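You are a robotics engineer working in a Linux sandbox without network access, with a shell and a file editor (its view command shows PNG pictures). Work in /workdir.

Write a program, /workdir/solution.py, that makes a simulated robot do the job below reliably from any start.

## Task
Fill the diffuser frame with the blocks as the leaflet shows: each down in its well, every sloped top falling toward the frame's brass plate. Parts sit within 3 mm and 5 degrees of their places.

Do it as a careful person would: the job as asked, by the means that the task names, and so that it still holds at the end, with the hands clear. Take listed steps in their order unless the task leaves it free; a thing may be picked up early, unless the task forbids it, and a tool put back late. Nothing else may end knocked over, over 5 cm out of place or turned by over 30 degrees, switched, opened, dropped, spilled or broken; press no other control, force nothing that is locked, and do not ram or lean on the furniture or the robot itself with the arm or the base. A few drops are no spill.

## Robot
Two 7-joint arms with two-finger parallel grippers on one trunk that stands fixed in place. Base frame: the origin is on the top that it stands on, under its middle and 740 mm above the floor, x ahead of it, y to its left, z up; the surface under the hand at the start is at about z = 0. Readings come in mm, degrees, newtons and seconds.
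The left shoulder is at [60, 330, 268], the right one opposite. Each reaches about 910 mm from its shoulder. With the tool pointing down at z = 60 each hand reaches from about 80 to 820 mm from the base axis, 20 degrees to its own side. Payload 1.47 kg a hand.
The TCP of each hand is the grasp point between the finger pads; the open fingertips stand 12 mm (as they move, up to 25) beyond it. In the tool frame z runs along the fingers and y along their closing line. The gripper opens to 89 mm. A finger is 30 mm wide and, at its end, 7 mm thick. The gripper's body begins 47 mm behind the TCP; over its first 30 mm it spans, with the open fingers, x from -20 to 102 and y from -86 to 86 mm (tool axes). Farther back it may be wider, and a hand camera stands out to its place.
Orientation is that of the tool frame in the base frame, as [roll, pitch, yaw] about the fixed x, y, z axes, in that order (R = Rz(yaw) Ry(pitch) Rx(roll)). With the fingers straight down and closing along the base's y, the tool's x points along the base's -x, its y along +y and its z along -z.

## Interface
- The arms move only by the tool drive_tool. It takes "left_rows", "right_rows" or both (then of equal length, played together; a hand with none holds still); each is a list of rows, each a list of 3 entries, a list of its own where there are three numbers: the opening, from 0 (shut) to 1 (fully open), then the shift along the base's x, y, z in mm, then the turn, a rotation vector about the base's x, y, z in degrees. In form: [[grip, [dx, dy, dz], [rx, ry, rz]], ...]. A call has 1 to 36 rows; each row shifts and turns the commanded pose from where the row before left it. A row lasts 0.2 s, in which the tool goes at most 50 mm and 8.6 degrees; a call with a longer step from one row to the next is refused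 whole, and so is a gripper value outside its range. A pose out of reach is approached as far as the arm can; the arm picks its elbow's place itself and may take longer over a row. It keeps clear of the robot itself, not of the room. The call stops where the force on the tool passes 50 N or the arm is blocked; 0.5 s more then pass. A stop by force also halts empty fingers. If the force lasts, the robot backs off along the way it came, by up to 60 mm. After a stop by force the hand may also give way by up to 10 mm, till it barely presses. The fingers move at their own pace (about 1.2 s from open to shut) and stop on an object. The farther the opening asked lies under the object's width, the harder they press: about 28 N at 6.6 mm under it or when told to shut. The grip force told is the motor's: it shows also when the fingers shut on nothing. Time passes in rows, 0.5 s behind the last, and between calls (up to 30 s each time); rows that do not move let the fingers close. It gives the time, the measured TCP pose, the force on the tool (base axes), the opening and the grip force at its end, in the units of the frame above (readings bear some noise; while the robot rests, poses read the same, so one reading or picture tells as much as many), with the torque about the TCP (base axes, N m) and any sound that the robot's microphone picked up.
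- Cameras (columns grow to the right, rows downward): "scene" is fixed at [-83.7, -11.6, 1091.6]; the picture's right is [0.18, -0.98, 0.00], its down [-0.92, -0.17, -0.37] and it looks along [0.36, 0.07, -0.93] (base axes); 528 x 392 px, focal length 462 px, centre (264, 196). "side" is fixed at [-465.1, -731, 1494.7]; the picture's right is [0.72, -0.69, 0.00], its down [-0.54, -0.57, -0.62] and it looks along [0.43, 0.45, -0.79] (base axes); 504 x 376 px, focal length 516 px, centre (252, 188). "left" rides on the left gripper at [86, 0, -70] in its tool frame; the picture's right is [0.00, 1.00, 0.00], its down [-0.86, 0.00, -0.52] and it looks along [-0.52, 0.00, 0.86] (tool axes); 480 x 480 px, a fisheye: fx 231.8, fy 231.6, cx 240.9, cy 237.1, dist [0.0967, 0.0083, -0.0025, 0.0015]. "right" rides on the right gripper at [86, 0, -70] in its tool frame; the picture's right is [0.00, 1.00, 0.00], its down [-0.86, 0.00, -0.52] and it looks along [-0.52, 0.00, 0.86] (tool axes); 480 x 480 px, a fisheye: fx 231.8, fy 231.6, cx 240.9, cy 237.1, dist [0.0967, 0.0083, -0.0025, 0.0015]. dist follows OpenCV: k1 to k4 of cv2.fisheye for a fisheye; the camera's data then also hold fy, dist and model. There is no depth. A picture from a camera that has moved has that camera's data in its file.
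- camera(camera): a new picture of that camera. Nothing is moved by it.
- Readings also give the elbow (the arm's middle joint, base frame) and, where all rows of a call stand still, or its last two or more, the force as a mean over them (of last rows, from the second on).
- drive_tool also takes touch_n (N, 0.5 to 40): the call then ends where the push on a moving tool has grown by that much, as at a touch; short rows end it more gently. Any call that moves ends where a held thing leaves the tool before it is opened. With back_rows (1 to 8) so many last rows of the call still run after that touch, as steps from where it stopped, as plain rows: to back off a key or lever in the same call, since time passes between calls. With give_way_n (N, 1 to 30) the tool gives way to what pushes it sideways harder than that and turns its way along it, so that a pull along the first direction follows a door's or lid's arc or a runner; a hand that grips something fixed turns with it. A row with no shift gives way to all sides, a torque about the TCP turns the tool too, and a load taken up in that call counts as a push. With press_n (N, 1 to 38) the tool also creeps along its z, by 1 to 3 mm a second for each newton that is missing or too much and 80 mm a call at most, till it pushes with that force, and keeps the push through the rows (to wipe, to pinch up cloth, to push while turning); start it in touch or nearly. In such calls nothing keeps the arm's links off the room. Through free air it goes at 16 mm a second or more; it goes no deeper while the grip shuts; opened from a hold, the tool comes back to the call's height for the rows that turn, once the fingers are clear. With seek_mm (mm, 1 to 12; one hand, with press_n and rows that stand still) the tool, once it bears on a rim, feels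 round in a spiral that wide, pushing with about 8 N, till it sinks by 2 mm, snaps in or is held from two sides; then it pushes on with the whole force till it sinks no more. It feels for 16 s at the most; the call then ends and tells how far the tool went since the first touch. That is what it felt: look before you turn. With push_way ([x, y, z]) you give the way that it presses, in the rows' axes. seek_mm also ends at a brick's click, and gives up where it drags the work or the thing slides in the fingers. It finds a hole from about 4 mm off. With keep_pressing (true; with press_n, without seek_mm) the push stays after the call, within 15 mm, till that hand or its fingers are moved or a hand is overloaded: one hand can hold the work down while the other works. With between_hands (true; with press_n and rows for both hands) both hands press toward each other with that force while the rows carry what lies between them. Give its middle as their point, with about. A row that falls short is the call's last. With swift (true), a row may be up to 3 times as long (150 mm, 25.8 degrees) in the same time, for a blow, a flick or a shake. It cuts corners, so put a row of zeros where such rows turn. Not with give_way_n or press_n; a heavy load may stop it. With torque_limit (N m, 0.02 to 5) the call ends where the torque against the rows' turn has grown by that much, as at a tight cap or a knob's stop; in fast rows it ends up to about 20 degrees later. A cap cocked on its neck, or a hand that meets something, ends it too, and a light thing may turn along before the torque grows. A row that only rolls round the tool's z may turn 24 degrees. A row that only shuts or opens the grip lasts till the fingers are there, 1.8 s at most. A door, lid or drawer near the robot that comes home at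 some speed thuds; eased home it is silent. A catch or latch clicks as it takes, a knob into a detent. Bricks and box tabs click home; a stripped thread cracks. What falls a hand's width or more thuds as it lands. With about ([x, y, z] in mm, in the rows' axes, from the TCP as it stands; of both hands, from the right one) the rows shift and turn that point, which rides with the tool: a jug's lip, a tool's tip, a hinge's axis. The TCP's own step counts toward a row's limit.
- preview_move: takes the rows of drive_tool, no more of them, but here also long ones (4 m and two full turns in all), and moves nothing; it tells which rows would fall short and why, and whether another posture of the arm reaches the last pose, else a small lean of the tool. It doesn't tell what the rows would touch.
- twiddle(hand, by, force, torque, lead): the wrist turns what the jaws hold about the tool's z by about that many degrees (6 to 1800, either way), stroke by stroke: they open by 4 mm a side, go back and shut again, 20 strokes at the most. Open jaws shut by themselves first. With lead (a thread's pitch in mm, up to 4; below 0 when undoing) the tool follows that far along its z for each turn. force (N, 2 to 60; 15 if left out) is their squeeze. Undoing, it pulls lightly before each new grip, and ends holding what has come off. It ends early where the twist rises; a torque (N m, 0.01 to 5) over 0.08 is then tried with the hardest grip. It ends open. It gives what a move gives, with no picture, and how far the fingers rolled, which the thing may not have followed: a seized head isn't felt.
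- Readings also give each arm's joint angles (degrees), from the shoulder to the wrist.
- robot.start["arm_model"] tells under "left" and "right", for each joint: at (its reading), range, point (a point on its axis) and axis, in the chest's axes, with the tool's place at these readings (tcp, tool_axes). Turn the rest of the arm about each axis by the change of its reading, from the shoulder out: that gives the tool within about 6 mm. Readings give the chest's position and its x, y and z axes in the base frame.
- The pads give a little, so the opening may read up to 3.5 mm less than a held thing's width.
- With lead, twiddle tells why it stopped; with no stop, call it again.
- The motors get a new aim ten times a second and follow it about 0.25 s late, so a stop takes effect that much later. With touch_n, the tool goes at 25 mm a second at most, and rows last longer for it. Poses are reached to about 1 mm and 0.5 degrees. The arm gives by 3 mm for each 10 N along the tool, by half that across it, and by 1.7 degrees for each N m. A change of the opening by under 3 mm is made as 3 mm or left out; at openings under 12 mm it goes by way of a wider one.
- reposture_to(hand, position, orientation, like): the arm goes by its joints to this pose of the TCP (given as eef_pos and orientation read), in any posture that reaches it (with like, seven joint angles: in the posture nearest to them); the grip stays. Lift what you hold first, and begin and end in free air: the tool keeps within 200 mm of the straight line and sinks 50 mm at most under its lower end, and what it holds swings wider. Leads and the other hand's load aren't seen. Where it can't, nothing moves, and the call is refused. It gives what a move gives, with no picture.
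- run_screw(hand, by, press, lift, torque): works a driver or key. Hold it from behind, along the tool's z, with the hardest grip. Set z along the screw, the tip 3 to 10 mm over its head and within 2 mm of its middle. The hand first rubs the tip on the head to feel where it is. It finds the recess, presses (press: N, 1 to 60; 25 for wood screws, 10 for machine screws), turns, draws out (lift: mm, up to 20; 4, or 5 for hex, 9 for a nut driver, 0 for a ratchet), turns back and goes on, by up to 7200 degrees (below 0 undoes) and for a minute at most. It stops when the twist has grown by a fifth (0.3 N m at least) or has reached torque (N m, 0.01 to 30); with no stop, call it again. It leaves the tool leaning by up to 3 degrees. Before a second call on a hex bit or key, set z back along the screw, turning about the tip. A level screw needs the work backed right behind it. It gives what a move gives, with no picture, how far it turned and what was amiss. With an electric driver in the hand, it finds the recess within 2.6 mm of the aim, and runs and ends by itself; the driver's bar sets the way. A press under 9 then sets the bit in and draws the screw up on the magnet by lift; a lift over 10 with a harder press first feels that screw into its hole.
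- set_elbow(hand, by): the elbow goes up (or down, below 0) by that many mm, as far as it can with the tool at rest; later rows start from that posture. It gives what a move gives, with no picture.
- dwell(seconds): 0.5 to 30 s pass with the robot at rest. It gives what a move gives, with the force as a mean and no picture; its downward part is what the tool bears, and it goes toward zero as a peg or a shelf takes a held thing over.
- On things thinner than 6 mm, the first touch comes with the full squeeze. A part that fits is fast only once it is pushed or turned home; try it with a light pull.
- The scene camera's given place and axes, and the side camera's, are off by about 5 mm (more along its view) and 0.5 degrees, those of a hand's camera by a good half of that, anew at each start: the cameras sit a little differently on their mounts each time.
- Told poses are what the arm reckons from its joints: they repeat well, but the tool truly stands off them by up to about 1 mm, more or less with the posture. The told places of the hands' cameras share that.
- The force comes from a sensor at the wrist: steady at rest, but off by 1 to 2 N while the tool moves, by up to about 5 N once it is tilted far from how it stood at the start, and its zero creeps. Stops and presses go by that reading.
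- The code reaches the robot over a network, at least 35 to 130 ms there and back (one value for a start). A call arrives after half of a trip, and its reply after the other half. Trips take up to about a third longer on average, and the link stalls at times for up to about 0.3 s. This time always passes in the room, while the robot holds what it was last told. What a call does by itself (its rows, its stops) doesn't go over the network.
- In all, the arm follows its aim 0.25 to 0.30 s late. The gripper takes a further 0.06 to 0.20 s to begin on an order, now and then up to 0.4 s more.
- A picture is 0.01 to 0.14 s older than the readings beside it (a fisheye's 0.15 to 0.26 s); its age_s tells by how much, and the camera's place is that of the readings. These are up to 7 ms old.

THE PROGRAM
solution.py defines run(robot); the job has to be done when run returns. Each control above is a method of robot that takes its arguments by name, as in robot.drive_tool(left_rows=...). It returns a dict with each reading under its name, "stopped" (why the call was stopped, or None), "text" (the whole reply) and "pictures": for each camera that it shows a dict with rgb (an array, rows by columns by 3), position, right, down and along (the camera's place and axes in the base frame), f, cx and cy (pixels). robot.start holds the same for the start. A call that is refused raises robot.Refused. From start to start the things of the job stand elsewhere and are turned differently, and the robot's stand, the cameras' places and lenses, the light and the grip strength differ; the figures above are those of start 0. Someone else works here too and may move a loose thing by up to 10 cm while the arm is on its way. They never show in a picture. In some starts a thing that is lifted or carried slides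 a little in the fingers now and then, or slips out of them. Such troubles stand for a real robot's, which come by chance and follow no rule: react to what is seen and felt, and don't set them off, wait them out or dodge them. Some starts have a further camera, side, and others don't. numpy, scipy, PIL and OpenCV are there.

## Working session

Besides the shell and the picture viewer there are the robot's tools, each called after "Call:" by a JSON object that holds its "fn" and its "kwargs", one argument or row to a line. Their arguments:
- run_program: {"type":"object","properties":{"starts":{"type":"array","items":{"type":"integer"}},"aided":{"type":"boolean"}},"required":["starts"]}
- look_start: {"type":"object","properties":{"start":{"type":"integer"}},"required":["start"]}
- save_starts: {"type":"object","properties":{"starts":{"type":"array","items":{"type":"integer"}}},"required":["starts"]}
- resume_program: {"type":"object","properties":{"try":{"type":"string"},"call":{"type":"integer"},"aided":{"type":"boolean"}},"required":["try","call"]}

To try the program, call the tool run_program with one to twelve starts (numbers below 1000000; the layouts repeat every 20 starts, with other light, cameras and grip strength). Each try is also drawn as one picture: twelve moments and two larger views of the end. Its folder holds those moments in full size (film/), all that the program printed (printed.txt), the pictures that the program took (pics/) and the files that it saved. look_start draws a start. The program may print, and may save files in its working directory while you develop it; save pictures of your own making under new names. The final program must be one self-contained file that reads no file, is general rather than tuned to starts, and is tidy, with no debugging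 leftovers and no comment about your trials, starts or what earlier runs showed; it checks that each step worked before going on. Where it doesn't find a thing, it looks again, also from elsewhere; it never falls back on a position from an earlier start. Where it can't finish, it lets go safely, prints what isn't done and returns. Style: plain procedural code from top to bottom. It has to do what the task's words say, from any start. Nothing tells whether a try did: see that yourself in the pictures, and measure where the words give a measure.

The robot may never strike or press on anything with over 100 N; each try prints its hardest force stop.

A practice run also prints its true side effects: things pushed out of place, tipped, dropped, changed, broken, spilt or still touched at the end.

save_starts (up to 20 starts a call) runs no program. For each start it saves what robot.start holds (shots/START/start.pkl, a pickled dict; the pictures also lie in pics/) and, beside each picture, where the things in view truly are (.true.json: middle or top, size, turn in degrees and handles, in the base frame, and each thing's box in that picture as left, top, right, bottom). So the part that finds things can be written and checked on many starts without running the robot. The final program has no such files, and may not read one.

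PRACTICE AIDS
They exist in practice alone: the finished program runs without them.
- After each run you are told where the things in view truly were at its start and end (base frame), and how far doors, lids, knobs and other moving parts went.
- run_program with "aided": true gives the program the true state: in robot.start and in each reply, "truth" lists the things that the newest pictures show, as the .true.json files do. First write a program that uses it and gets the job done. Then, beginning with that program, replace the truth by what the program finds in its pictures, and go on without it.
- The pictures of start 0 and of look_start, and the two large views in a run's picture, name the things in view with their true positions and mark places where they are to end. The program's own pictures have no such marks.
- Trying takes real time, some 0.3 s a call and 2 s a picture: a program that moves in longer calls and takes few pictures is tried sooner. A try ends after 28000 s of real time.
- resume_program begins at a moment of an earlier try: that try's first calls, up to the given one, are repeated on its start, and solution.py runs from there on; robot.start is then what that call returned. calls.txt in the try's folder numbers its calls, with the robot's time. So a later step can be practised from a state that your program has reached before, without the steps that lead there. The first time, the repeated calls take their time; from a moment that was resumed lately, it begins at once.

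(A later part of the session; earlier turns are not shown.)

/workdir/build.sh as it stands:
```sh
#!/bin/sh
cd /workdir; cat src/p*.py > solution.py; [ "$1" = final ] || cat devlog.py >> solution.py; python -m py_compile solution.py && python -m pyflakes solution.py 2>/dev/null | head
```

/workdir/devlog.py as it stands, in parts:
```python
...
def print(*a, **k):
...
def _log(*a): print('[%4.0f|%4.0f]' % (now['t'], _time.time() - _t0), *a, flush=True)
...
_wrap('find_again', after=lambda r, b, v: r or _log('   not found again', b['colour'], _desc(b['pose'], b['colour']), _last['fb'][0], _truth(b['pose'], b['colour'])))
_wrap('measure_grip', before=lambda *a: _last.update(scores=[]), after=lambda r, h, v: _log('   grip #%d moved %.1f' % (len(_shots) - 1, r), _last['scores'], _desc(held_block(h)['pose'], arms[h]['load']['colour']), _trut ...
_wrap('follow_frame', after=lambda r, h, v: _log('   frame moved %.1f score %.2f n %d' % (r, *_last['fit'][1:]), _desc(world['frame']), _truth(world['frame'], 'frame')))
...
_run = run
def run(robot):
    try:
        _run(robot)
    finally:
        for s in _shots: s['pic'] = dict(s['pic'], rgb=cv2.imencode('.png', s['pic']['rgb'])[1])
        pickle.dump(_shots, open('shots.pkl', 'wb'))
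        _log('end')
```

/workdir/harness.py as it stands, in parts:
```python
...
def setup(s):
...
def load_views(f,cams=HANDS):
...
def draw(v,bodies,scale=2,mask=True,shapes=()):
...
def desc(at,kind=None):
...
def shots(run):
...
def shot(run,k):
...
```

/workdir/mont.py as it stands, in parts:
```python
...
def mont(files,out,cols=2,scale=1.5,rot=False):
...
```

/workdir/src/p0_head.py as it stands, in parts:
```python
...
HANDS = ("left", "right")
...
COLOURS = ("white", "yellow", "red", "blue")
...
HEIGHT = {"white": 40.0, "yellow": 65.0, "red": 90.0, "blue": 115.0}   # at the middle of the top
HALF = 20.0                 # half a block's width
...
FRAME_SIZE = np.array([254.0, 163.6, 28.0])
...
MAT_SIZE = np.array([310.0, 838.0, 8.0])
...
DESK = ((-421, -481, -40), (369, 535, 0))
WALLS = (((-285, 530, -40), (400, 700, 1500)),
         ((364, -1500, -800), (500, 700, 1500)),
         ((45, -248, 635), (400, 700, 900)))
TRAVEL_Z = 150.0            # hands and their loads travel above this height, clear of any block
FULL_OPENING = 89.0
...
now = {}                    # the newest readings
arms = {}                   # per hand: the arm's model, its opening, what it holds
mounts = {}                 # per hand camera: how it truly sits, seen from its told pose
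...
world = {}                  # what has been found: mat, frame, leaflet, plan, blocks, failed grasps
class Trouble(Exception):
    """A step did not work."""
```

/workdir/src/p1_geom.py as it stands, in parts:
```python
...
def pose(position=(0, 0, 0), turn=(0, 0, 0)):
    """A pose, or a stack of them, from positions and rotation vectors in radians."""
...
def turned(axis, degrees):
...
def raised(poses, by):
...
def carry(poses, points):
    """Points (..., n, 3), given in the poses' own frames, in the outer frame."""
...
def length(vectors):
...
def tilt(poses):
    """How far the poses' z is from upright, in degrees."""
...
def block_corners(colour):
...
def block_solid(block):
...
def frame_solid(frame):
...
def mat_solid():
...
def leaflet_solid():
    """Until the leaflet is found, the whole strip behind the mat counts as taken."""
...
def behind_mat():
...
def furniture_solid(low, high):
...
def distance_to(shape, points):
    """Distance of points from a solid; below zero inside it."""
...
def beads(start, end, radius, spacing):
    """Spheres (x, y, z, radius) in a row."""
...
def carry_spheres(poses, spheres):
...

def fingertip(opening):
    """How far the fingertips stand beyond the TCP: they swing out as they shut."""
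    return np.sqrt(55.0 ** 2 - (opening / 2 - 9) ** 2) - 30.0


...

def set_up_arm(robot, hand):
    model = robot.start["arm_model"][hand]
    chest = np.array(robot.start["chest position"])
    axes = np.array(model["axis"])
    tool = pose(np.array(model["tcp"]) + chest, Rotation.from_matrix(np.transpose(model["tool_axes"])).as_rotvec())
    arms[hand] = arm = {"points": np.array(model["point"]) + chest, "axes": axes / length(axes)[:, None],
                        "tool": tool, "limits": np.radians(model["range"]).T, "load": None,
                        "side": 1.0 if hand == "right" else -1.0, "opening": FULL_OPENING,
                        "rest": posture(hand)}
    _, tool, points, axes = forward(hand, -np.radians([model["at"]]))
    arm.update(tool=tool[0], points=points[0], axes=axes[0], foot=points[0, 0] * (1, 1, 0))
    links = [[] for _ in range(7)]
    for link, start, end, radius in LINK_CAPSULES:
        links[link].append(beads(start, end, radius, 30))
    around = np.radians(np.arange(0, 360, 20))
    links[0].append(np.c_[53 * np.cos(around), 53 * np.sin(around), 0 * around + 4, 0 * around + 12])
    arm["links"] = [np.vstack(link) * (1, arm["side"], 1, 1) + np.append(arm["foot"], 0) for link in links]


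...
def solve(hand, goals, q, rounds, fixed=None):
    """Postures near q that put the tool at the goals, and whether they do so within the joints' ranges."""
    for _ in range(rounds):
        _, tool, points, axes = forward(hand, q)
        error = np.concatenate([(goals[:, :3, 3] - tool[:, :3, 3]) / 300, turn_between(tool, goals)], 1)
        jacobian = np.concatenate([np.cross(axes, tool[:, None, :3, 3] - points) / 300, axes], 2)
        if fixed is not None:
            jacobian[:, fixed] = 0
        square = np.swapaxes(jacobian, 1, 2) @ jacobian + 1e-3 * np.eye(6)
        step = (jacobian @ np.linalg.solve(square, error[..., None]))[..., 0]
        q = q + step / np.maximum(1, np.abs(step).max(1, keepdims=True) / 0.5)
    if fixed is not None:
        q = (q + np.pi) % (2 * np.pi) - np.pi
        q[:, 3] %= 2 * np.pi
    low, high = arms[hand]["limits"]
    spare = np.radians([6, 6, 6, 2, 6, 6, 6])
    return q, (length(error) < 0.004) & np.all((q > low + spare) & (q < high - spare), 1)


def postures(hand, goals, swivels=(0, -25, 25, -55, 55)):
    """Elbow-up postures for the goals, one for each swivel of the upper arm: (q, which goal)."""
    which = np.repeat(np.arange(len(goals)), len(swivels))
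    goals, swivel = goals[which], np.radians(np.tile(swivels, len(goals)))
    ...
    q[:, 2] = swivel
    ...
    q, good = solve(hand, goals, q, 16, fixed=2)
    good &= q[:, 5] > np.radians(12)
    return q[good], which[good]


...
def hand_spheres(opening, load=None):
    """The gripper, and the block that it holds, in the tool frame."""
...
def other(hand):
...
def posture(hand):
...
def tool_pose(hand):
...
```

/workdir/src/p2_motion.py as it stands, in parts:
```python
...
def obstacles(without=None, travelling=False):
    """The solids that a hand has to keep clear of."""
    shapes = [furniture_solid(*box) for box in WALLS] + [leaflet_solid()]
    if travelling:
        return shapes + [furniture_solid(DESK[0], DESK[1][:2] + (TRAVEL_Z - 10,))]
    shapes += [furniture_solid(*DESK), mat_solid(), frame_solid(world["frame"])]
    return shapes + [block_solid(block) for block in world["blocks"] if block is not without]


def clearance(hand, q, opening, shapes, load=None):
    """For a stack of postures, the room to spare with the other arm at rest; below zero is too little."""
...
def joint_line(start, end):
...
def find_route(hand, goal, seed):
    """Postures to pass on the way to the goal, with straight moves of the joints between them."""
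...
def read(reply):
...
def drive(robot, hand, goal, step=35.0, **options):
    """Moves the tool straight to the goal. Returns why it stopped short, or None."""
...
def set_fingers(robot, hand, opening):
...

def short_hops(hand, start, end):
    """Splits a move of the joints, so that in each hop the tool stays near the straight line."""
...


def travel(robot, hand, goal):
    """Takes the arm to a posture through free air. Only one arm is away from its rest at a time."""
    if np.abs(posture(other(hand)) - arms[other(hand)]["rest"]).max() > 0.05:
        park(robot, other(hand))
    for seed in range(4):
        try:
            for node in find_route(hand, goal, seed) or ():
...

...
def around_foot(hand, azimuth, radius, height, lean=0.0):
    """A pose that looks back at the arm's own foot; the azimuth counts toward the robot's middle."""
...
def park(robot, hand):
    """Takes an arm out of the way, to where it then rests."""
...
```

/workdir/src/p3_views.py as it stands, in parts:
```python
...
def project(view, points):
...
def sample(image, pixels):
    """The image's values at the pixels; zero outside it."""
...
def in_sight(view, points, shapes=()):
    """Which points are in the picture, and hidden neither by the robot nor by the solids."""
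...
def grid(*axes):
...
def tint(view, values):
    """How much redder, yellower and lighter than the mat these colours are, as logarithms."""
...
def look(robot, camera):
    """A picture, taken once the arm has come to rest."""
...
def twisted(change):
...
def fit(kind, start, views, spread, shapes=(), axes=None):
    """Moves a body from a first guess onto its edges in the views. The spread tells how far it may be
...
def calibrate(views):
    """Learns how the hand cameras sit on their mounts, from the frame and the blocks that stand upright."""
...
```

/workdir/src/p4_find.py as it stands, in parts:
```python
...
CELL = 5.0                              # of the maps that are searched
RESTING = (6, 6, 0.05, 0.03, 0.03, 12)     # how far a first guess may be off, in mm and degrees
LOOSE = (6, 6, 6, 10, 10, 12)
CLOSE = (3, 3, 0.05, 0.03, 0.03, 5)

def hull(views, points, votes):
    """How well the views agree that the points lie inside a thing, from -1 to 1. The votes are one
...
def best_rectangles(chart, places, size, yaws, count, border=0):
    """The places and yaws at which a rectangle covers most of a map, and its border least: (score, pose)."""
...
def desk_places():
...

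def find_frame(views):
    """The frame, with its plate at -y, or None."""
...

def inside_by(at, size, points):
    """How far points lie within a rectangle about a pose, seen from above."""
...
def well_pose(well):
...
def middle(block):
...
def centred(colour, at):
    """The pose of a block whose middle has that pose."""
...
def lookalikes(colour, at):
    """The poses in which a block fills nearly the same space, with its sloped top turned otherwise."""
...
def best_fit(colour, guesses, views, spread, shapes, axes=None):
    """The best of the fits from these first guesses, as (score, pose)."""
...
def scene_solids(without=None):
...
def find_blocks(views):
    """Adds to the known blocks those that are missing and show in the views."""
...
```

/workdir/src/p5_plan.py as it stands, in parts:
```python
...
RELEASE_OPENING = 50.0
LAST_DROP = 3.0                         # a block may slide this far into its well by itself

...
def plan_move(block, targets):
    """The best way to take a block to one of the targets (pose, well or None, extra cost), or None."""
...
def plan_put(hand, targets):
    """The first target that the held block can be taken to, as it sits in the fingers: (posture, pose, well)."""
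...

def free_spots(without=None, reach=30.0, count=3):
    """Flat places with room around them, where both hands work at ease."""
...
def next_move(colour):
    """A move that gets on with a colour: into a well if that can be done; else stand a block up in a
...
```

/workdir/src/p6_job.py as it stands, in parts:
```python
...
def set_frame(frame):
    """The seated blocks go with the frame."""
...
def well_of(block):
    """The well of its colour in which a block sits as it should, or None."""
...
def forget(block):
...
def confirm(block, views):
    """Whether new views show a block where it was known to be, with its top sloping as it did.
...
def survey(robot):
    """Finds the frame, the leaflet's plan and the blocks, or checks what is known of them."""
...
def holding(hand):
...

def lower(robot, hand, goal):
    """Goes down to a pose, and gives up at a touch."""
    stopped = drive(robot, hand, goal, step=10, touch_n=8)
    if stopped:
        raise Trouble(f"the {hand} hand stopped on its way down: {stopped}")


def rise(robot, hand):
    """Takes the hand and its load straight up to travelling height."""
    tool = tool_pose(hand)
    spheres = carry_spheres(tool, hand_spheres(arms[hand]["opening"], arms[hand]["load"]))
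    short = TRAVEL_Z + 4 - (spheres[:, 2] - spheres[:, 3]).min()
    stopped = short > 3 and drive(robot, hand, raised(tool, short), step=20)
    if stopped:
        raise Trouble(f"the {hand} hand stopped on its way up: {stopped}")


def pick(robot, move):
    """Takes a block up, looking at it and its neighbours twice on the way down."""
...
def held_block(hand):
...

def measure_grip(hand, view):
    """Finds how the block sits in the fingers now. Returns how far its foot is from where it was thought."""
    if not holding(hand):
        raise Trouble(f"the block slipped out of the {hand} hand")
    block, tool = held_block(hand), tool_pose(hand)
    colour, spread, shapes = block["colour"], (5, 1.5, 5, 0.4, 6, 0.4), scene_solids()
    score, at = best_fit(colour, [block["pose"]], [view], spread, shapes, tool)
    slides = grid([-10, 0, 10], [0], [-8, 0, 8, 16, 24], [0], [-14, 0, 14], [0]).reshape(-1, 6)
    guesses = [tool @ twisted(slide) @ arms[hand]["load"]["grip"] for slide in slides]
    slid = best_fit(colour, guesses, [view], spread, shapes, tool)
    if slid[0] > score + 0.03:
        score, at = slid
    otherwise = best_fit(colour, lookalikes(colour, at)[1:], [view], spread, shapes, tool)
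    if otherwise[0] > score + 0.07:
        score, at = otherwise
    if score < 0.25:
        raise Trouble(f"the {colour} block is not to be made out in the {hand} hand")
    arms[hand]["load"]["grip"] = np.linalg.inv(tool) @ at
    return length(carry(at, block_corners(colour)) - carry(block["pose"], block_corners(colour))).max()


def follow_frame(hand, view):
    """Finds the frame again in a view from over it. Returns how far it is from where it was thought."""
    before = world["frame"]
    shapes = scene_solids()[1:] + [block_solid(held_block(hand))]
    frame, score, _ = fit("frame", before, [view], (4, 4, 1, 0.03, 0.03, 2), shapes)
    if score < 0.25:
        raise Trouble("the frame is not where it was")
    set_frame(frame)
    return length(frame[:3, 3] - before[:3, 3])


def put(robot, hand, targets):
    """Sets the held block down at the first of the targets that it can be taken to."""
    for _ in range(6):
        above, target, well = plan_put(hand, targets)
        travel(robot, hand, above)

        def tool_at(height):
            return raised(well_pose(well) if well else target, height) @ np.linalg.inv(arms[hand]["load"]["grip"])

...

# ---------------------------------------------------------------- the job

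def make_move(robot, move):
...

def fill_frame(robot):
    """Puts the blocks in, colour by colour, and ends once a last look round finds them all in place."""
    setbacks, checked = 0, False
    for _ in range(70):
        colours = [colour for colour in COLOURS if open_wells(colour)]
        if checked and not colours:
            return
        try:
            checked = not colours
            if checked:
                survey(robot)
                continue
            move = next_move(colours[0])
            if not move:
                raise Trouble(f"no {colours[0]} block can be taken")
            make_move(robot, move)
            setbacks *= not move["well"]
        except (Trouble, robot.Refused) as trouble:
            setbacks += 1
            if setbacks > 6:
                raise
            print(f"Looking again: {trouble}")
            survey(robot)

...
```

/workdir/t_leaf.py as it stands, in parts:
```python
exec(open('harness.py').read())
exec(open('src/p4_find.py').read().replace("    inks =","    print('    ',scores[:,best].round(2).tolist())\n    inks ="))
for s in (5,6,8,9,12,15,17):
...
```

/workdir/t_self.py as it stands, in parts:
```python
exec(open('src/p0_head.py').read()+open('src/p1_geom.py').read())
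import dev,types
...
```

View /tmp/m.png

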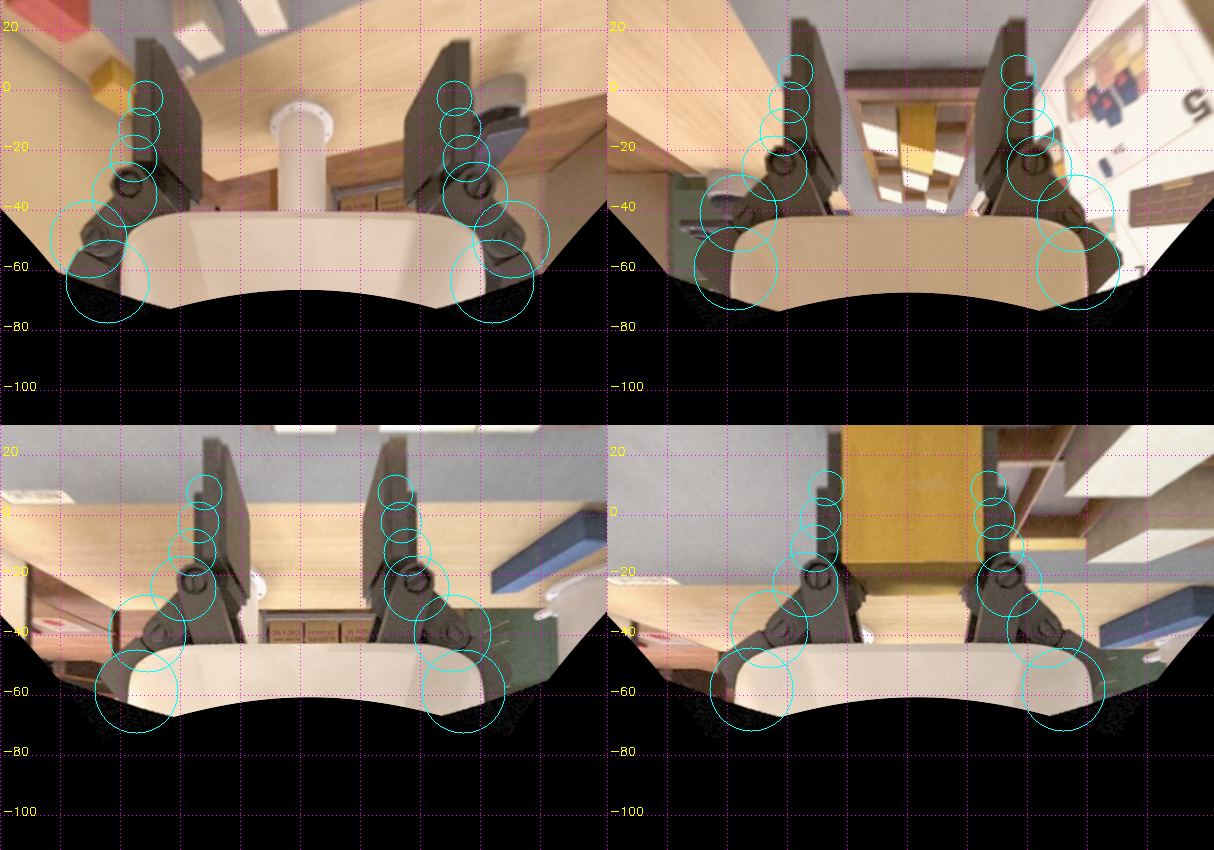

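```bash
cd /workdir; grep -n "" runs/010_start12/calls.txt | awk '{print}' | sed -n '1,3p' | cut -c1-250; grep -E " 6(1[0-9]|2[0-9]|3[0-9])\.[0-9] s" runs/010_start12/calls.txt | cut -c1-330 | head -24
cat > t_dbg.py <<'EOF'
exec(open('harness.py').read())
ims=[]
for run,k in (('010_start9',85),('010_start9',86),('010_start9',87)):
    v=shot(run,k); h=v['camera']
    ims.append(draw(v,[(arms[h]['load']['colour'],held_block(h)['pose'])] if arms[h]['load'] else [],1,True,scene_solids()))
for k in (160,163,164):
    v=shot('010_start9',k); ims.append(draw(v,[('frame',world['frame'])],1,False,scene_solids()[1:]))
mont(ims,'/tmp/m.png',3,1)
EOF
python t_dbg.py
```

```text
1:1 2.8 s reposture_to
2:2 5.4 s reposture_to
3:3 9.1 s reposture_to
352 611.9 s drive_tool
353 612.9 s dwell
354 613.0 s camera
355 617.4 s reposture_to
356 619.3 s reposture_to
357 620.5 s drive_tool
358 621.6 s dwell
359 621.6 s camera
360 622.5 s drive_tool
361 627.2 s drive_tool
362 628.3 s dwell
363 628.3 s camera
364 629.3 s drive_tool
365 631.7 s drive_tool
366 633.3 s drive_tool
367 635.6 s drive_tool
368 638.8 s reposture_to
369 639.9 s dwell
```

View /tmp/m.png

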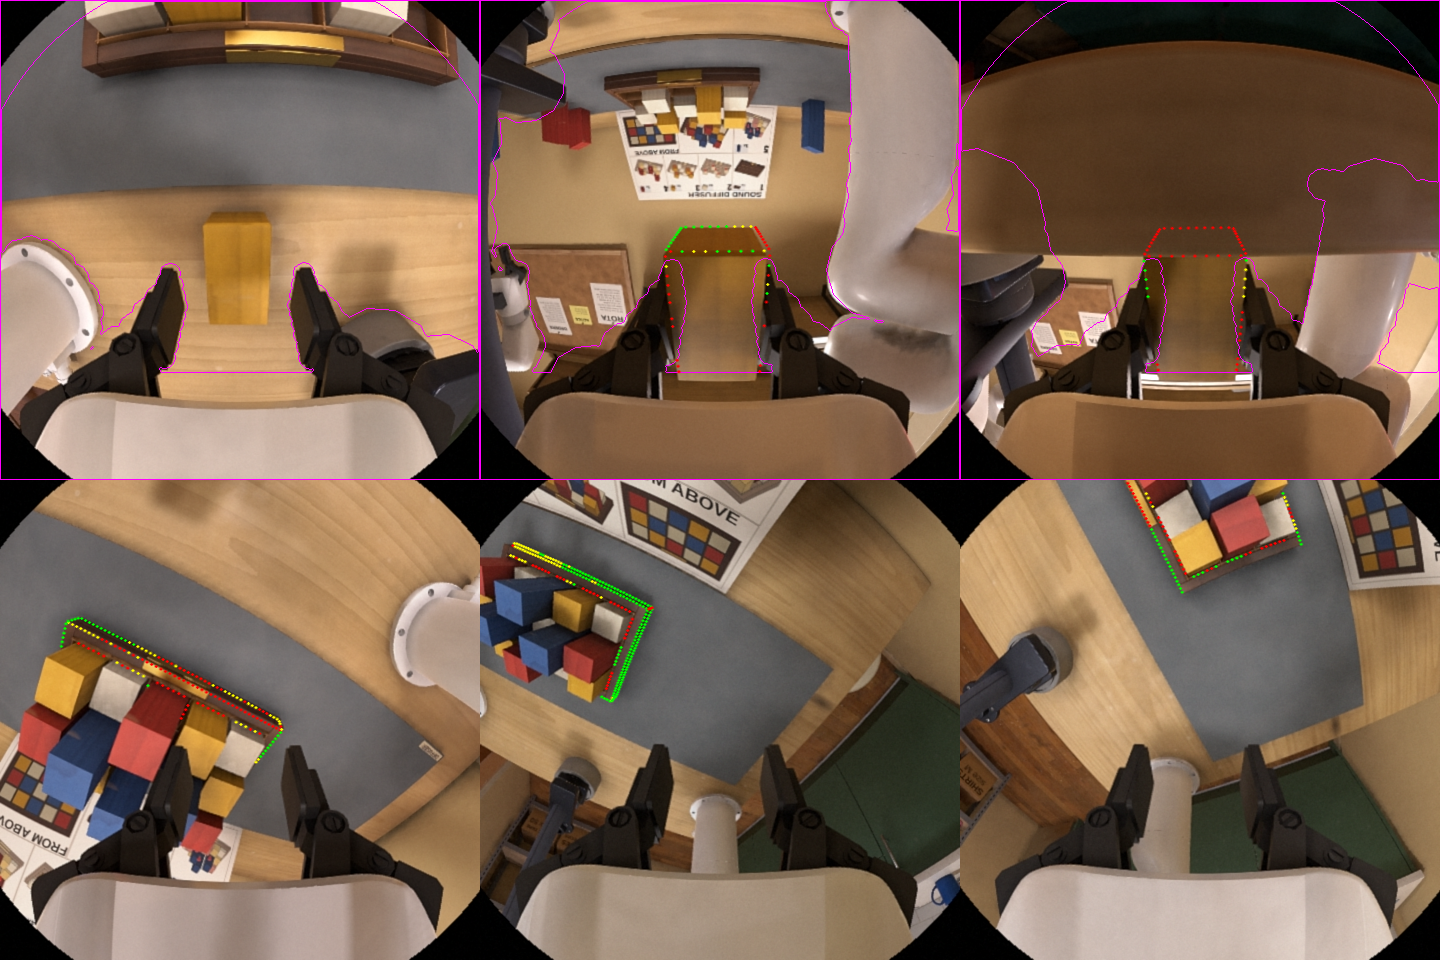

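```bash
cd /workdir; cat > t_dbg.py <<'EOF'
exec(open('harness.py').read())
S=shots('010_start12')
k=min(range(len(S)),key=lambda k:abs(S[k]['now']['t']-621.6)); v=shot('010_start12',k)
m=next_move('red'); h=m['hand']; print(h,np.degrees(m['above']),np.degrees(posture(h)))
forget(m['block']); arms[h]['load']=m['load']; arms[h]['opening']=40
above,t,w=plan_put(h,[(m['target'],None,0)]); print(np.degrees(above))
sh=obstacles(travelling=True)
print(clearance(h,np.array([posture(h),above]),40,sh,m['load']))
print(clearance(h,joint_line(posture(h),above),40,sh,m['load']).round())
for seed in range(4):
    t=time.time(); r=find_route(h,above,seed); print(r and np.degrees(r),time.time()-t)
EOF
python t_dbg.py
```

```text
right [ -28.2  -47.6   18.4  168.6 -117.4  -22.6  118.7] [ -29.9  -48.1   19.6  169.1 -114.9  -23.7  116.1]
[ -6.7 -26.   -1.1 152.2  47.7  69.9  58.4]
[11.3 12.1]
[ 11.  18.  25.  26.  26.  26.  26.  26.  26.  26.  26.  26.  26.  26.  26.  26.  26.  26.  26.  26.  26.  26.  26.  26.  26.  26.  26.  26.  26.  26.  26.  26.  26.
  26.  22.  14.   5.  -5. -11. -16. -21. -25. -28. -31. -32. -33. -33. -32. -30. -27. -23. -18. -12.  -5.   3.  12.]
[[-15.5 -41.2   3.3 140.8 -20.2  32.6  91.5]
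 [ -6.7 -26.   -1.1 152.2  47.7  69.9  58.4]] 0.35213685035705566
[[-16.5 -34.6   0.3 140.4  -0.8  54.8  72.4]
 [ -6.7 -26.   -1.1 152.2  47.7  69.9  58.4]] 0.5681631565093994
[[-17.5 -37.2  -0.2 149.1  11.9  62.4  76. ]
 [ -6.7 -26.   -1.1 152.2  47.7  69.9  58.4]] 0.427722692489624
[[ -8.2 -38.6   0.7 150.6  25.2  52.1  74. ]
 [ -6.7 -26.   -1.1 152.2  47.7  69.9  58.4]] 0.41026949882507324
```

```bash
cd /workdir; python - <<'EOF'
def edit(p,*pairs):
    s=open(p).read()
    for a,b in pairs:
        assert a in s,(p,a[:60]); s=s.replace(a,b)
    open(p,'w').write(s)
def cut(p,a,b,new):
    s=open(p).read(); i=s.index(a); j=s.index(b,i) if b else len(s); open(p,'w').write(s[:i]+new+s[j:])

cut('src/p1_geom.py','def fingertip(','def set_up_arm','''def swing(opening):
    """The angle at which the fingers' links stand out."""
    return np.arcsin((opening / 2 - 9) / 55)


def fingertip(opening):
    """How far the fingertips stand beyond the TCP: they swing forward as they shut."""
    return 55 * np.cos(swing(opening)) - 30


def finger_spheres(opening):
    tip, inner, bend = fingertip(opening), opening / 2, swing(opening) + np.radians(30)
    finger = [beads((x, inner + 3.5, tip - 3), (x, inner + 3.5, tip - 36), 4, 7) for x in (-12, -4, 4, 12)]
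    for x in (-6, 6):
        finger.append([[x, inner + 6, tip - 20, 5], [x, inner + 8, tip - 30, 6], [x, inner + 11, tip - 39, 8],
                       [x, inner + 14, tip - 47, 11], [x, inner + 26, tip - 62, 12]])
        finger.append([[x / 2, 35 + reach * np.sin(bend), reach * np.cos(bend) - 91, radius]
                       for reach, radius in ((24, 11), (46, 8))])
    finger = np.vstack(finger)
    return np.vstack([finger, finger * (1, -1, 1, 1)])


''')
edit('src/p1_geom.py',("""    good &= q[:, 5] > np.radians(12)
    return q[good], which[good]""","""    return q[good], which[good]"""),
("""    spare = np.radians([6, 6, 6, 2, 6, 6, 6])
    return q, (length(error) < 0.004) & np.all((q > low + spare) & (q < high - spare), 1)""",
"""    spare = np.radians([6, 6, 6, 2, 6, 6, 6])
    wrist_bent = q[:, 5] > np.radians(12)
    return q, (length(error) < 0.004) & wrist_bent & np.all((q > low + spare) & (q < high - spare), 1)"""))

edit('src/p2_motion.py',("""    shapes = [furniture_solid(*box) for box in WALLS] + [leaflet_solid()]
    if travelling:
        return shapes + [furniture_solid(DESK[0], DESK[1][:2] + (TRAVEL_Z - 10,))]
    shapes += [furniture_solid(*DESK), mat_solid(), frame_solid(world["frame"])]
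""","""    floor = furniture_solid((-1500, -1500, -500), (1500, 1500, (TRAVEL_Z - 10) * travelling))
    shapes = [furniture_solid(*box) for box in WALLS] + [leaflet_solid(), floor]
    if travelling:
        return shapes
    shapes += [mat_solid(), frame_solid(world["frame"])]
"""),
('''def short_hops(''','''def rise(robot, hand):
    """Takes the hand and its load straight up to travelling height."""
    tool = tool_pose(hand)
    spheres = carry_spheres(tool, hand_spheres(arms[hand]["opening"], arms[hand]["load"]))
    short = TRAVEL_Z + 4 - (spheres[:, 2] - spheres[:, 3]).min()
    stopped = short > 8 and drive(robot, hand, raised(tool, short), step=20)
    if stopped:
        raise Trouble(f"the {hand} hand stopped on its way up: {stopped}")


def short_hops('''),
('''        park(robot, other(hand))
    for seed''','''        park(robot, other(hand))
    rise(robot, hand)
    for seed'''))

cut('src/p4_find.py','def find_frame(','def inside_by','''def fit_frame(guess, views):
    """Fits the frame, which the seated blocks partly hide. Returns the agreement, how much lighter than
    the opposite rim the plate's place shows, and the pose."""
    guess = raised(guess, MAT_SIZE[2] - guess[2, 3])
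    shapes = [block_solid(dict(block, pose=guess @ np.linalg.inv(world["frame"]) @ block["pose"]))
              for block in world["blocks"] if block["well"]]
    frame, score, _ = fit("frame", guess, views, RESTING, shapes)
    shine = []
    for side in (frame, frame @ turned("z", 180)):
        points = carry(side, grid(np.arange(-28, 29, 4), [-78, -75, -72], [24]).reshape(-1, 3))
        colours = [sample(view["image"], project(view, points[in_sight(view, points, shapes)])) for view in views]
        shine.append(np.median(np.concatenate([tint(*pair)[2] for pair in zip(views, colours)] + [[0.0]])))
    return score, shine[0] - shine[1], frame


def find_frame(views):
    """The frame, where it was last seen or else anywhere on the desk, or None."""
    if "frame" in world:
        score, _, frame = fit_frame(world["frame"], views)
        if score > 0.33:
            return frame
    places = desk_places()
    votes = []
    for view in views:
        blocks = np.max([view["evidence"][colour] for colour in COLOURS], 0)
        votes.append(np.where(blocks > 0, 0.3, view["evidence"]["frame"]).astype(np.float32))
    chart = hull(views, places + (0, 0, MAT_SIZE[2] + 18), votes)
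    fits = [fit_frame(guess @ turned("z", way), views) for way in (0, 180)
            for _, guess in best_rectangles(chart, places, FRAME_SIZE[:2], np.arange(0, 180, 3), 2, 20)]
    fits = [(score, frame) for score, shine, frame in fits if score > 0.25 and shine > 0.2]
    return max(fits, key=lambda pair: pair[0])[1] if fits else None


''')
edit('src/p4_find.py',("RESTING = (6, 6, 0.05, 0.03, 0.03, 12)","RESTING = (6, 6, 0.01, 0.005, 0.005, 12)"),("CLOSE = (3, 3, 0.05, 0.03, 0.03, 5)","CLOSE = (3, 3, 0.01, 0.005, 0.005, 5)"))

cut('src/p5_plan.py','def free_spots(',None,'''def free_spots(block, lying, away_from=()):
    """Flat places for a block with room around them, best those on the mat where the hands work at ease."""
    places = desk_places()[::3, ::3].reshape(-1, 3)
    inside = inside_by(world["mat"], MAT_SIZE, places)
    places[:, 2] = MAT_SIZE[2] * (inside > 0)
    reach = max(30.0, lying * (HEIGHT[block["colour"]] / 2 + 8))
    shapes = scene_solids(block) + [leaflet_solid()] + [furniture_solid(*box) for box in WALLS]
    room = np.min([distance_to(shape, places + (0, 0, 20)) for shape in shapes], 0) - reach
    from_feet = np.min([length(places - arms[hand]["foot"]) for hand in HANDS], 0)
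    worth = (np.minimum(room, 90) + 25 * (inside > 0) - np.abs(from_feet - 330) / 6
             - np.abs(places[:, 1] - world["mat"][1, 3]) / 15)
    low, high = np.array(DESK)[:, :2] + world["mat"][:2, 3]
    good = np.all((places[:, :2] > low + reach + 80) & (places[:, :2] < high - reach - 60), 1)
    good &= (np.abs(inside) > reach + 8) & (room > 12) & (from_feet > 130 + reach) & (length(places) > 100 + reach)
    for point in away_from:
        good &= length((places - point)[:, :2]) > 150
    for failed in world["failed"]:
        worth -= 40 * (length((places - failed[:3, 3])[:, :2]) < 60)
    spots = []
    while len(spots) < 4 and good.any():
        spots.append(places[np.where(good, worth, -np.inf).argmax()])
        good &= length(places - spots[-1]) > 100
    return spots


def open_wells(colour):
    taken = [block["well"] for block in world["blocks"]]
    return [well for well, wanted in world["plan"].items() if wanted == colour and well not in taken]


def well_targets(block):
    return [(well_pose(well), well, length(well_pose(well)[:3, 3] - middle(block)) / 400)
            for well in open_wells(block["colour"])]


def standing_targets(spot):
    return [(pose(spot) @ turned("z", yaw), None, 0.3 if yaw % 90 else 0) for yaw in range(0, 360, 45)]


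def lying_targets(colour, spot, yaw):
    at = pose(spot + (0, 0, HALF)) @ turned("z", yaw) @ turned("y", -90)
    return [(centred(colour, at @ turned("z", roll)), None, 0) for roll in (0, 90, 180, 270)]


def aside_targets(block, away_from=()):
    """Poses in free places, standing or lying."""
    targets = [target for spot in free_spots(block, False, away_from)[:2] for target in standing_targets(spot)]
    for spot, yaw in itertools.product(free_spots(block, True, away_from)[:2], (0, 90, 180, 270)):
        targets += [(at, None, 1.5) for at, _, _ in lying_targets(block["colour"], spot, yaw)]
    return targets


def leads_to(move, next_step):
    """Whether the next step could be planned after this move."""
    block, here = move["block"], move["block"]["pose"]
    block["pose"] = move["target"]
    possible = next_step(block)
    block["pose"] = here
    return bool(possible)


def into_well(block):
    return plan_move(block, well_targets(block)) if tilt(block["pose"]) < 45 else None


def stand_up(block):
    """A move that stands a block where it can be taken into its well."""
    for spot in free_spots(block, False):
        move = plan_move(block, standing_targets(spot))
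        if move and (block["colour"] != next_colour() or leads_to(move, into_well)):
            return move
    return None


def lay_handy(block):
    """A move that lays a block where it can be stood up."""
    for spot, yaw in itertools.product(free_spots(block, True), (0, 90, -90, 180)):
        move = plan_move(block, lying_targets(block["colour"], spot, yaw))
        if move and leads_to(move, stand_up):
            return move
    return None


def next_colour():
    return next((colour for colour in COLOURS if open_wells(colour)), None)


def next_move():
    """First clears the frame of stray blocks. Then takes a block of the colour that is due into its well,
    by way of another place if need be; failing that, clears away a block that is in the way."""
    loose = [block for block in world["blocks"] if not block["well"]]
    for block in loose:
        if inside_by(world["frame"], FRAME_SIZE, middle(block)[None])[0] > -HALF:
            move = stand_up(block) or plan_move(block, aside_targets(block))
            if move:
                return move
    due = sorted((block for block in loose if block["colour"] == next_colour()),
                 key=lambda block: (tilt(block["pose"]) > 8, length(middle(block) - world["frame"][:3, 3])))
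    for step, block in itertools.product((into_well, stand_up, lay_handy), due):
        move = step(block)
        if move:
            return move
    if not due:
        return None
    needed = np.array([middle(block) for block in due] + [target[:3, 3] for target, _, _ in well_targets(due[0])])
    gaps = [length((needed - middle(block))[:, :2]).min() for block in loose]
    for index in np.argsort(gaps):
        move = 0 < gaps[index] < 145 and plan_move(loose[index], aside_targets(loose[index], needed))
        if move:
            return move
    return None


''')

p='src/p6_job.py'
cut(p,'def lower(','def pick(','''def lower(robot, hand, goal):
    """Goes down to a pose, and gives up at a touch."""
    stopped = drive(robot, hand, goal, step=10, touch_n=8)
    if stopped or length(tool_pose(hand)[:3, 3] - goal[:3, 3]) > 4:
        raise Trouble(f"the {hand} hand did not get down: {stopped or 'out of reach'}")


''')
cut(p,'def measure_grip(','# ---------------------------------------------------------------- the job','''def measure_grip(hand, view):
    """Finds how the block sits in the fingers now. Returns how far it has slid, or None if that is not to be seen."""
    block, tool = held_block(hand), tool_pose(hand)
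    colour, spread, shapes = block["colour"], (5, 1.5, 5, 0.4, 6, 0.4), scene_solids()
    score, at = best_fit(colour, [block["pose"]], [view], spread, shapes, tool)
    slides = grid([-10, 0, 10], [0], [-8, 0, 8, 16, 24], [0], [-14, 0, 14], [0]).reshape(-1, 6)
    guesses = [tool @ twisted(slide) @ arms[hand]["load"]["grip"] for slide in slides]
    slid = best_fit(colour, guesses, [view], spread, shapes, tool)
    if slid[0] > score + 0.03:
        score, at = slid
    otherwise = best_fit(colour, lookalikes(colour, at)[1:], [view], spread, shapes, tool)
    if otherwise[0] > max(score + 0.08, 0.45):
        score, at = otherwise
    if score < 0.28:
        return None
    arms[hand]["load"]["grip"] = np.linalg.inv(tool) @ at
    return length(carry(at, block_corners(colour)) - carry(block["pose"], block_corners(colour))).max()


def follow_frame(hand, view):
    """Finds the frame again in a view from over it. Returns how far it has moved."""
    before = world["frame"]
    shapes = scene_solids()[1:] + [block_solid(held_block(hand))]
    frame, score, _ = fit("frame", before, [view], (4, 4, 1, 0.005, 0.005, 2), shapes)
    if score < 0.25:
        raise Trouble("the frame is not where it was")
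    set_frame(frame)
    return length(frame[:3, 3] - before[:3, 3])


def all_as_planned(robot, hand, well):
    """Measures the held block and, over a well, the frame. Returns whether they have stayed near their places."""
    view = look(robot, hand)
    if not holding(hand):
        raise Trouble(f"the block slipped out of the {hand} hand")
    slid = measure_grip(hand, view)
    if not well:
        return slid is None or slid < 8
    return slid is not None and slid + follow_frame(hand, view) < 8


def tool_over(hand, place, height):
    return raised(place, height) @ np.linalg.inv(arms[hand]["load"]["grip"])


def height_over(hand, place):
    return held_block(hand)["pose"][2, 3] - place[2, 3]


def bring_down(robot, hand, target, well):
    """Lowers the held block to its place, taking aim high over it and again just over it. Returns
    whether it got there."""
    for height in (READY_HEIGHT, -1):
        if not all_as_planned(robot, hand, well):
            return False
        place = well_pose(well) if well else target
        drive(robot, hand, tool_over(hand, place, height_over(hand, place)), touch_n=8)
        if height > 0 and drive(robot, hand, tool_over(hand, place, height), step=10, touch_n=6):
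            return False
    drive(robot, hand, tool_over(hand, place, -1), step=2, touch_n=16 if well else 5)
    return holding(hand) and height_over(hand, place) < 6


def put(robot, hand, targets):
    """Sets the held block down at the first of the targets that it can be taken to, and checks it there."""
    for _ in range(6):
        above, target, well = plan_put(hand, targets)
        travel(robot, hand, above)
        if bring_down(robot, hand, target, well):
            break
    else:
        world["failed"].append(tool_pose(hand))
        raise Trouble("the block does not go down into its place")
    block = dict(held_block(hand), pose=well_pose(well) if well else target)
    let_go(robot, hand)
    world["blocks"].append(block)
    if not confirm(block, [look(robot, hand)]):
        forget(block)
        raise Trouble(f"the {block['colour']} block did not stay where it was put")
    block["well"] = well_of(block)
    set_frame(world["frame"])


def let_go(robot, hand):
    arms[hand]["load"] = None
    if arms[hand]["opening"] < RELEASE_OPENING:
        set_fingers(robot, hand, np.clip(now[hand + "_gripper_width"] + 10, RELEASE_OPENING, FULL_OPENING))
    rise(robot, hand)


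def get_clear(robot, hand):
    """After a step that did not work: sets down what the hand still holds, and goes up."""
    try:
        if arms[hand]["load"] and holding(hand):
            put(robot, hand, aside_targets(held_block(hand)))
    except (Trouble, robot.Refused):
        if arms[hand]["load"] and holding(hand):
            drive(robot, hand, raised(tool_pose(hand), -tool_pose(hand)[2, 3]), step=5, touch_n=5)
    let_go(robot, hand)


''')
cut(p,'def fill_frame(','def run(','''def fill_frame(robot):
    """Puts the blocks in, colour by colour, and ends once a last look round finds them all in place."""
    setbacks = 0
    for _ in range(60):
        if not next_colour():
            survey(robot)
        if not next_colour():
            return
        try:
            move = next_move()
            if not move:
                raise Trouble(f"no {next_colour()} block can be taken")
            make_move(robot, move)
            setbacks = 0 if move["well"] else setbacks
        except (Trouble, robot.Refused) as trouble:
            setbacks += 1
            if setbacks > 6:
                raise
            print(f"Looking again: {trouble}")
            survey(robot)


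''')
edit('src/p5_plan.py',("LAST_DROP = 3.0 ","READY_HEIGHT = 21.0                     # of a block's foot over its place, for the last look\nLAST_DROP = 3.0 "))
edit('devlog.py',("moved %.1f' % (len(_shots) - 1, r)","moved %.1f' % (len(_shots) - 1, -1 if r is None else r)"),
("""    try:
        _run(robot)""","""    _rep = robot.reposture_to
    class _R:
        Refused = robot.Refused; start = robot.start
        def __getattr__(self, n):
            f = getattr(robot, n)
            def g(**k):
                try: r = f(**k)
                except robot.Refused as e:
                    _log('   REFUSED', n, str(e)[:300], {a: np.round(b).tolist() for a, b in k.items() if a in ('position', 'like')}, np.round(now[k.get('hand', 'left') + '_joint angles']).tolist()); raise
                if n == 'reposture_to' and (r['stopped'] or np.abs(np.subtract(r[k['hand'] + '_joint angles'], k['like'])).max() > 15): _log('   REPOSTURE', r['stopped'], np.round(k['like']).tolist(), np.round(r[k['hand'] + '_joint angles']).tolist())
                return r
            return g
    try:
        _run(_R())"""))
EOF
cat > t_plan.py <<'EOF'
exec(open('harness.py').read())
PLAN={(float(c-2),float(1-r)):{'r':'red','w':'white','b':'blue','y':'yellow'}[k] for r,row in enumerate(['rwbyw','ybwbr','wyrwy']) for c,k in enumerate(row)}
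def prep():
    for h in HANDS:
        q,w=postures(h,around_foot(h,[-15,0,10],230,340)); sp=clearance(h,q,89,obstacles(travelling=True)); arms[h]['rest']=q[np.argmin(np.where(sp>3,3*w+np.abs(q[:,2]),99))]
def sim(verb=False,limit=40):
    blocks=world['blocks']
    for n in range(limit):
        colour=next_colour()
        if not colour: return n
        t=time.time(); m=next_move()
        if not m: print('  STUCK',colour,[desc(b['pose'],colour) for b in blocks if b['colour']==colour and not b['well']]); return None
        b=m['block']; G=np.linalg.inv(m['load']['grip']); P=b['pose']@G; X=turned('x',180)
        tip=(G@pose((0,0,24)))[2,3]
        if not m['well'] or tilt(P@X)>20 or m['cost']>-1.5 or verb: print('  %-6s %-5s'%(b['colour'],m['hand']),'%4.0f %4.0f t%2.0f'%(*middle(b)[:2],tilt(b['pose'])),'lean %3.0f>%3.0f'%(tilt(P@X),tilt(m['target']@G@X)),'d %2.0f o %d c %.1f'%(HEIGHT[b['colour']]-tip,m['opening'],m['cost']),tuple(map(int,m['well'])) if m['well'] else '%4.0f %4.0f t%2.0f'%(*m['target'][:2,3],tilt(m['target'])),'%.0fs'%(time.time()-t))
        b['pose']=m['target']; b['well']=m['well']
    print('  LOOP')
if __name__=='__main__':
  for s in sys.argv[1:]:
    if '_' in s:
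        shot(s,17)
    else:
        s=int(s); setup(s); mounts.clear(); f=f'/tmp/blocks{s}.pkl'
        import os
        if not os.path.exists(f):
            V=load_views(glob.glob(f'runs/00[56]_start{s}/shots.pkl')[0]); calibrate(V); find_blocks(V); pickle.dump(world['blocks'],open(f,'wb'))
        world.update(plan=PLAN,failed=[],blocks=pickle.load(open(f,'rb')),leaflet=behind_mat()@pose((-30,5,0))); prep()
    print(s); print('  moves',sim())
EOF
export OMP_NUM_THREADS=1 OPENBLAS_NUM_THREADS=1; (python t_plan.py 010_start5 010_start9 6 8 > /tmp/a.txt 2>&1 & python t_plan.py 010_start12 010_start0 15 17 > /tmp/b.txt 2>&1; wait); cat /tmp/a.txt /tmp/b.txt
```

```text
010_start5
  yellow left   126  440 t90 lean  30> 30 d 16 o 60 c -4.0  272  480 t90 11s
  yellow left   272  448 t90 lean  15> 75 d 35 o 60 c -3.6  302  478 t 0 3s
  red    left   155  583 t90 lean   0>  0 d 74 o 60 c -4.8  392 -167 t90 6s
  red    right  347 -167 t90 lean  15> 75 d 48 o 60 c -3.6  332 -152 t 0 4s
  blue   right   87 -154 t90 lean  30> 60 d 61 o 60 c -3.6  332 -152 t 0 5s
  moves 20
010_start9
  yellow right  125   -3 t90 lean   0>  0 d 32 o 60 c -3.2   76  103 t90 25s
  yellow left   108  103 t90 lean  45> 45 d 37 o 60 c -3.2  123   43 t 0 4s
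  blue   right   78 -207 t90 lean  45> 45 d 34 o 60 c -2.9  333 -152 t 0 5s
  moves 18
6
  blue   right  152 -250 t90 lean  30> 30 d 54 o 60 c -3.5  383 -276 t90 18s
  blue   right  383 -334 t90 lean  15> 75 d 60 o 60 c -3.3  368  206 t 0 4s
  moves 17
8
  yellow left   268  420 t90 lean  30> 30 d 27 o 60 c -3.5  158  -52 t90 11s
  yellow right  158  -19 t90 lean  45> 45 d 34 o 60 c -1.3  323  206 t 0 5s
  moves 17
010_start12
  yellow left   192  393 t 0 lean  30> 30 d 33 o 60 c -2.7 (-2, 0) 3s
  red    right  108  -92 t90 lean   0>  0 d 74 o 60 c -4.4  423 -279 t90 6s
  red    right  378 -279 t90 lean  15> 75 d 21 o 60 c -2.9  363 -204 t 0 4s
  blue   right   90 -149 t90 lean  15> 75 d 22 o 60 c -2.6  363 -204 t 0 4s
  moves 18
010_start0
  yellow left   250  574 t90 lean  15> 15 d  6 o 60 c -3.2   66  102 t90 21s
  yellow left    98  102 t90 lean  30> 60 d 36 o 60 c -3.3  173   27 t 0 5s
  blue   right  141 -149 t90 lean  30> 60 d 61 o 60 c -3.6  338 -153 t 0 4s
  moves 18
15
  moves 15
17
  yellow left   165  519 t89 lean  44> 45 d 34 o 60 c -0.9  173   41 t 0 4s
  blue   right  141 -105 t90 lean  15> 75 d 60 o 60 c -3.6  338 -154 t 0 4s
  moves 17
```

```bash
cd /workdir; ls; cat build.sh; wc -l src/*; cat src/p0_head.py
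```

```text
__pycache__
build.sh
carve.py
colplot.py
colstats.py
dev.py
devlog.py
exp1.py
harness.py
kin0.py
lib0.py
mont.py
ov.py
pics
room.py
runs
shots
show_starts.py
solution.py
src
start0
survey_exp.py
t_cal.py
t_dbg.py
t_find.py
t_geom.py
t_geom2.py
t_geom3.py
t_leaf.py
t_mat.py
t_mat2.py
t_plan.py
t_self.py
t_zoom.py
#!/bin/sh
cd /workdir; cat src/p*.py > solution.py; [ "$1" = final ] || cat devlog.py >> solution.py; python -m py_compile solution.py && python -m pyflakes solution.py 2>/dev/null | head
   54 src/p0_head.py
  314 src/p1_geom.py
  176 src/p2_motion.py
  280 src/p3_views.py
  280 src/p4_find.py
  240 src/p5_plan.py
  330 src/p6_job.py
 1674 total
"""Fills the diffuser frame with its blocks as the leaflet shows.

Lengths are in mm, poses are 4x4 matrices in the base frame, joint angles are in radians.
A block's own frame stands in the middle of its foot, with +y toward the high side of its top.
The diffuser frame's own frame lies in the middle of its underside, with the brass plate at -y.
So a block sits right when it is turned like the frame.
"""
import itertools

import cv2
import numpy as np
from scipy import ndimage
from scipy.sparse.csgraph import shortest_path
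from scipy.spatial.transform import Rotation

HANDS = ("left", "right")

# The kit. The colours are in the order of the leaflet's steps.
COLOURS = ("white", "yellow", "red", "blue")
COUNT = {"white": 5, "yellow": 4, "red": 3, "blue": 3}
HEIGHT = {"white": 40.0, "yellow": 65.0, "red": 90.0, "blue": 115.0}   # at the middle of the top
HALF = 20.0                 # half a block's width
SLOPE = 0.287               # of a block's top
ROWS, COLUMNS, PITCH = 3, 5, 45.2
FRAME_SIZE = np.array([254.0, 163.6, 28.0])
WELL_FLOOR = 12.0           # above the frame's underside
MAT_SIZE = np.array([310.0, 838.0, 8.0])

# The leaflet leans on a stand. Its own frame lies in the middle of its lower edge, with +y away
# from the reader. Its panel "from above" shows the wells' colours, with the plate at the bottom.
LEAFLET_SIZE, LEAFLET_LEAN = np.array([420.0, 193.0, 265.0]), 60.0
PANEL_MIDDLE, PANEL_PITCH = np.array([126.0, 69.3]), 24.6

# The furniture, as boxes (low corner, high corner) about the middle of the mat.
DESK = ((-421, -481, -40), (369, 535, 0))
WALLS = (((-285, 530, -40), (400, 700, 1500)),
         ((364, -1500, -800), (500, 700, 1500)),
         ((45, -248, 635), (400, 700, 900)))

TRAVEL_Z = 150.0            # hands and their loads travel above this height, clear of any block
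FULL_OPENING = 89.0
NEUTRAL = np.array([93.0, 88.0, 85.0])      # how a camera shows the mat, till that is measured

now = {}                    # the newest readings
arms = {}                   # per hand: the arm's model, its opening, what it holds
mounts = {}                 # per hand camera: how it truly sits, seen from its told pose
neutrals = {}               # per camera: how it shows the grey mat
world = {}                  # what has been found: mat, frame, leaflet, plan, blocks, failed grasps


class Trouble(Exception):
    """A step did not work."""
```

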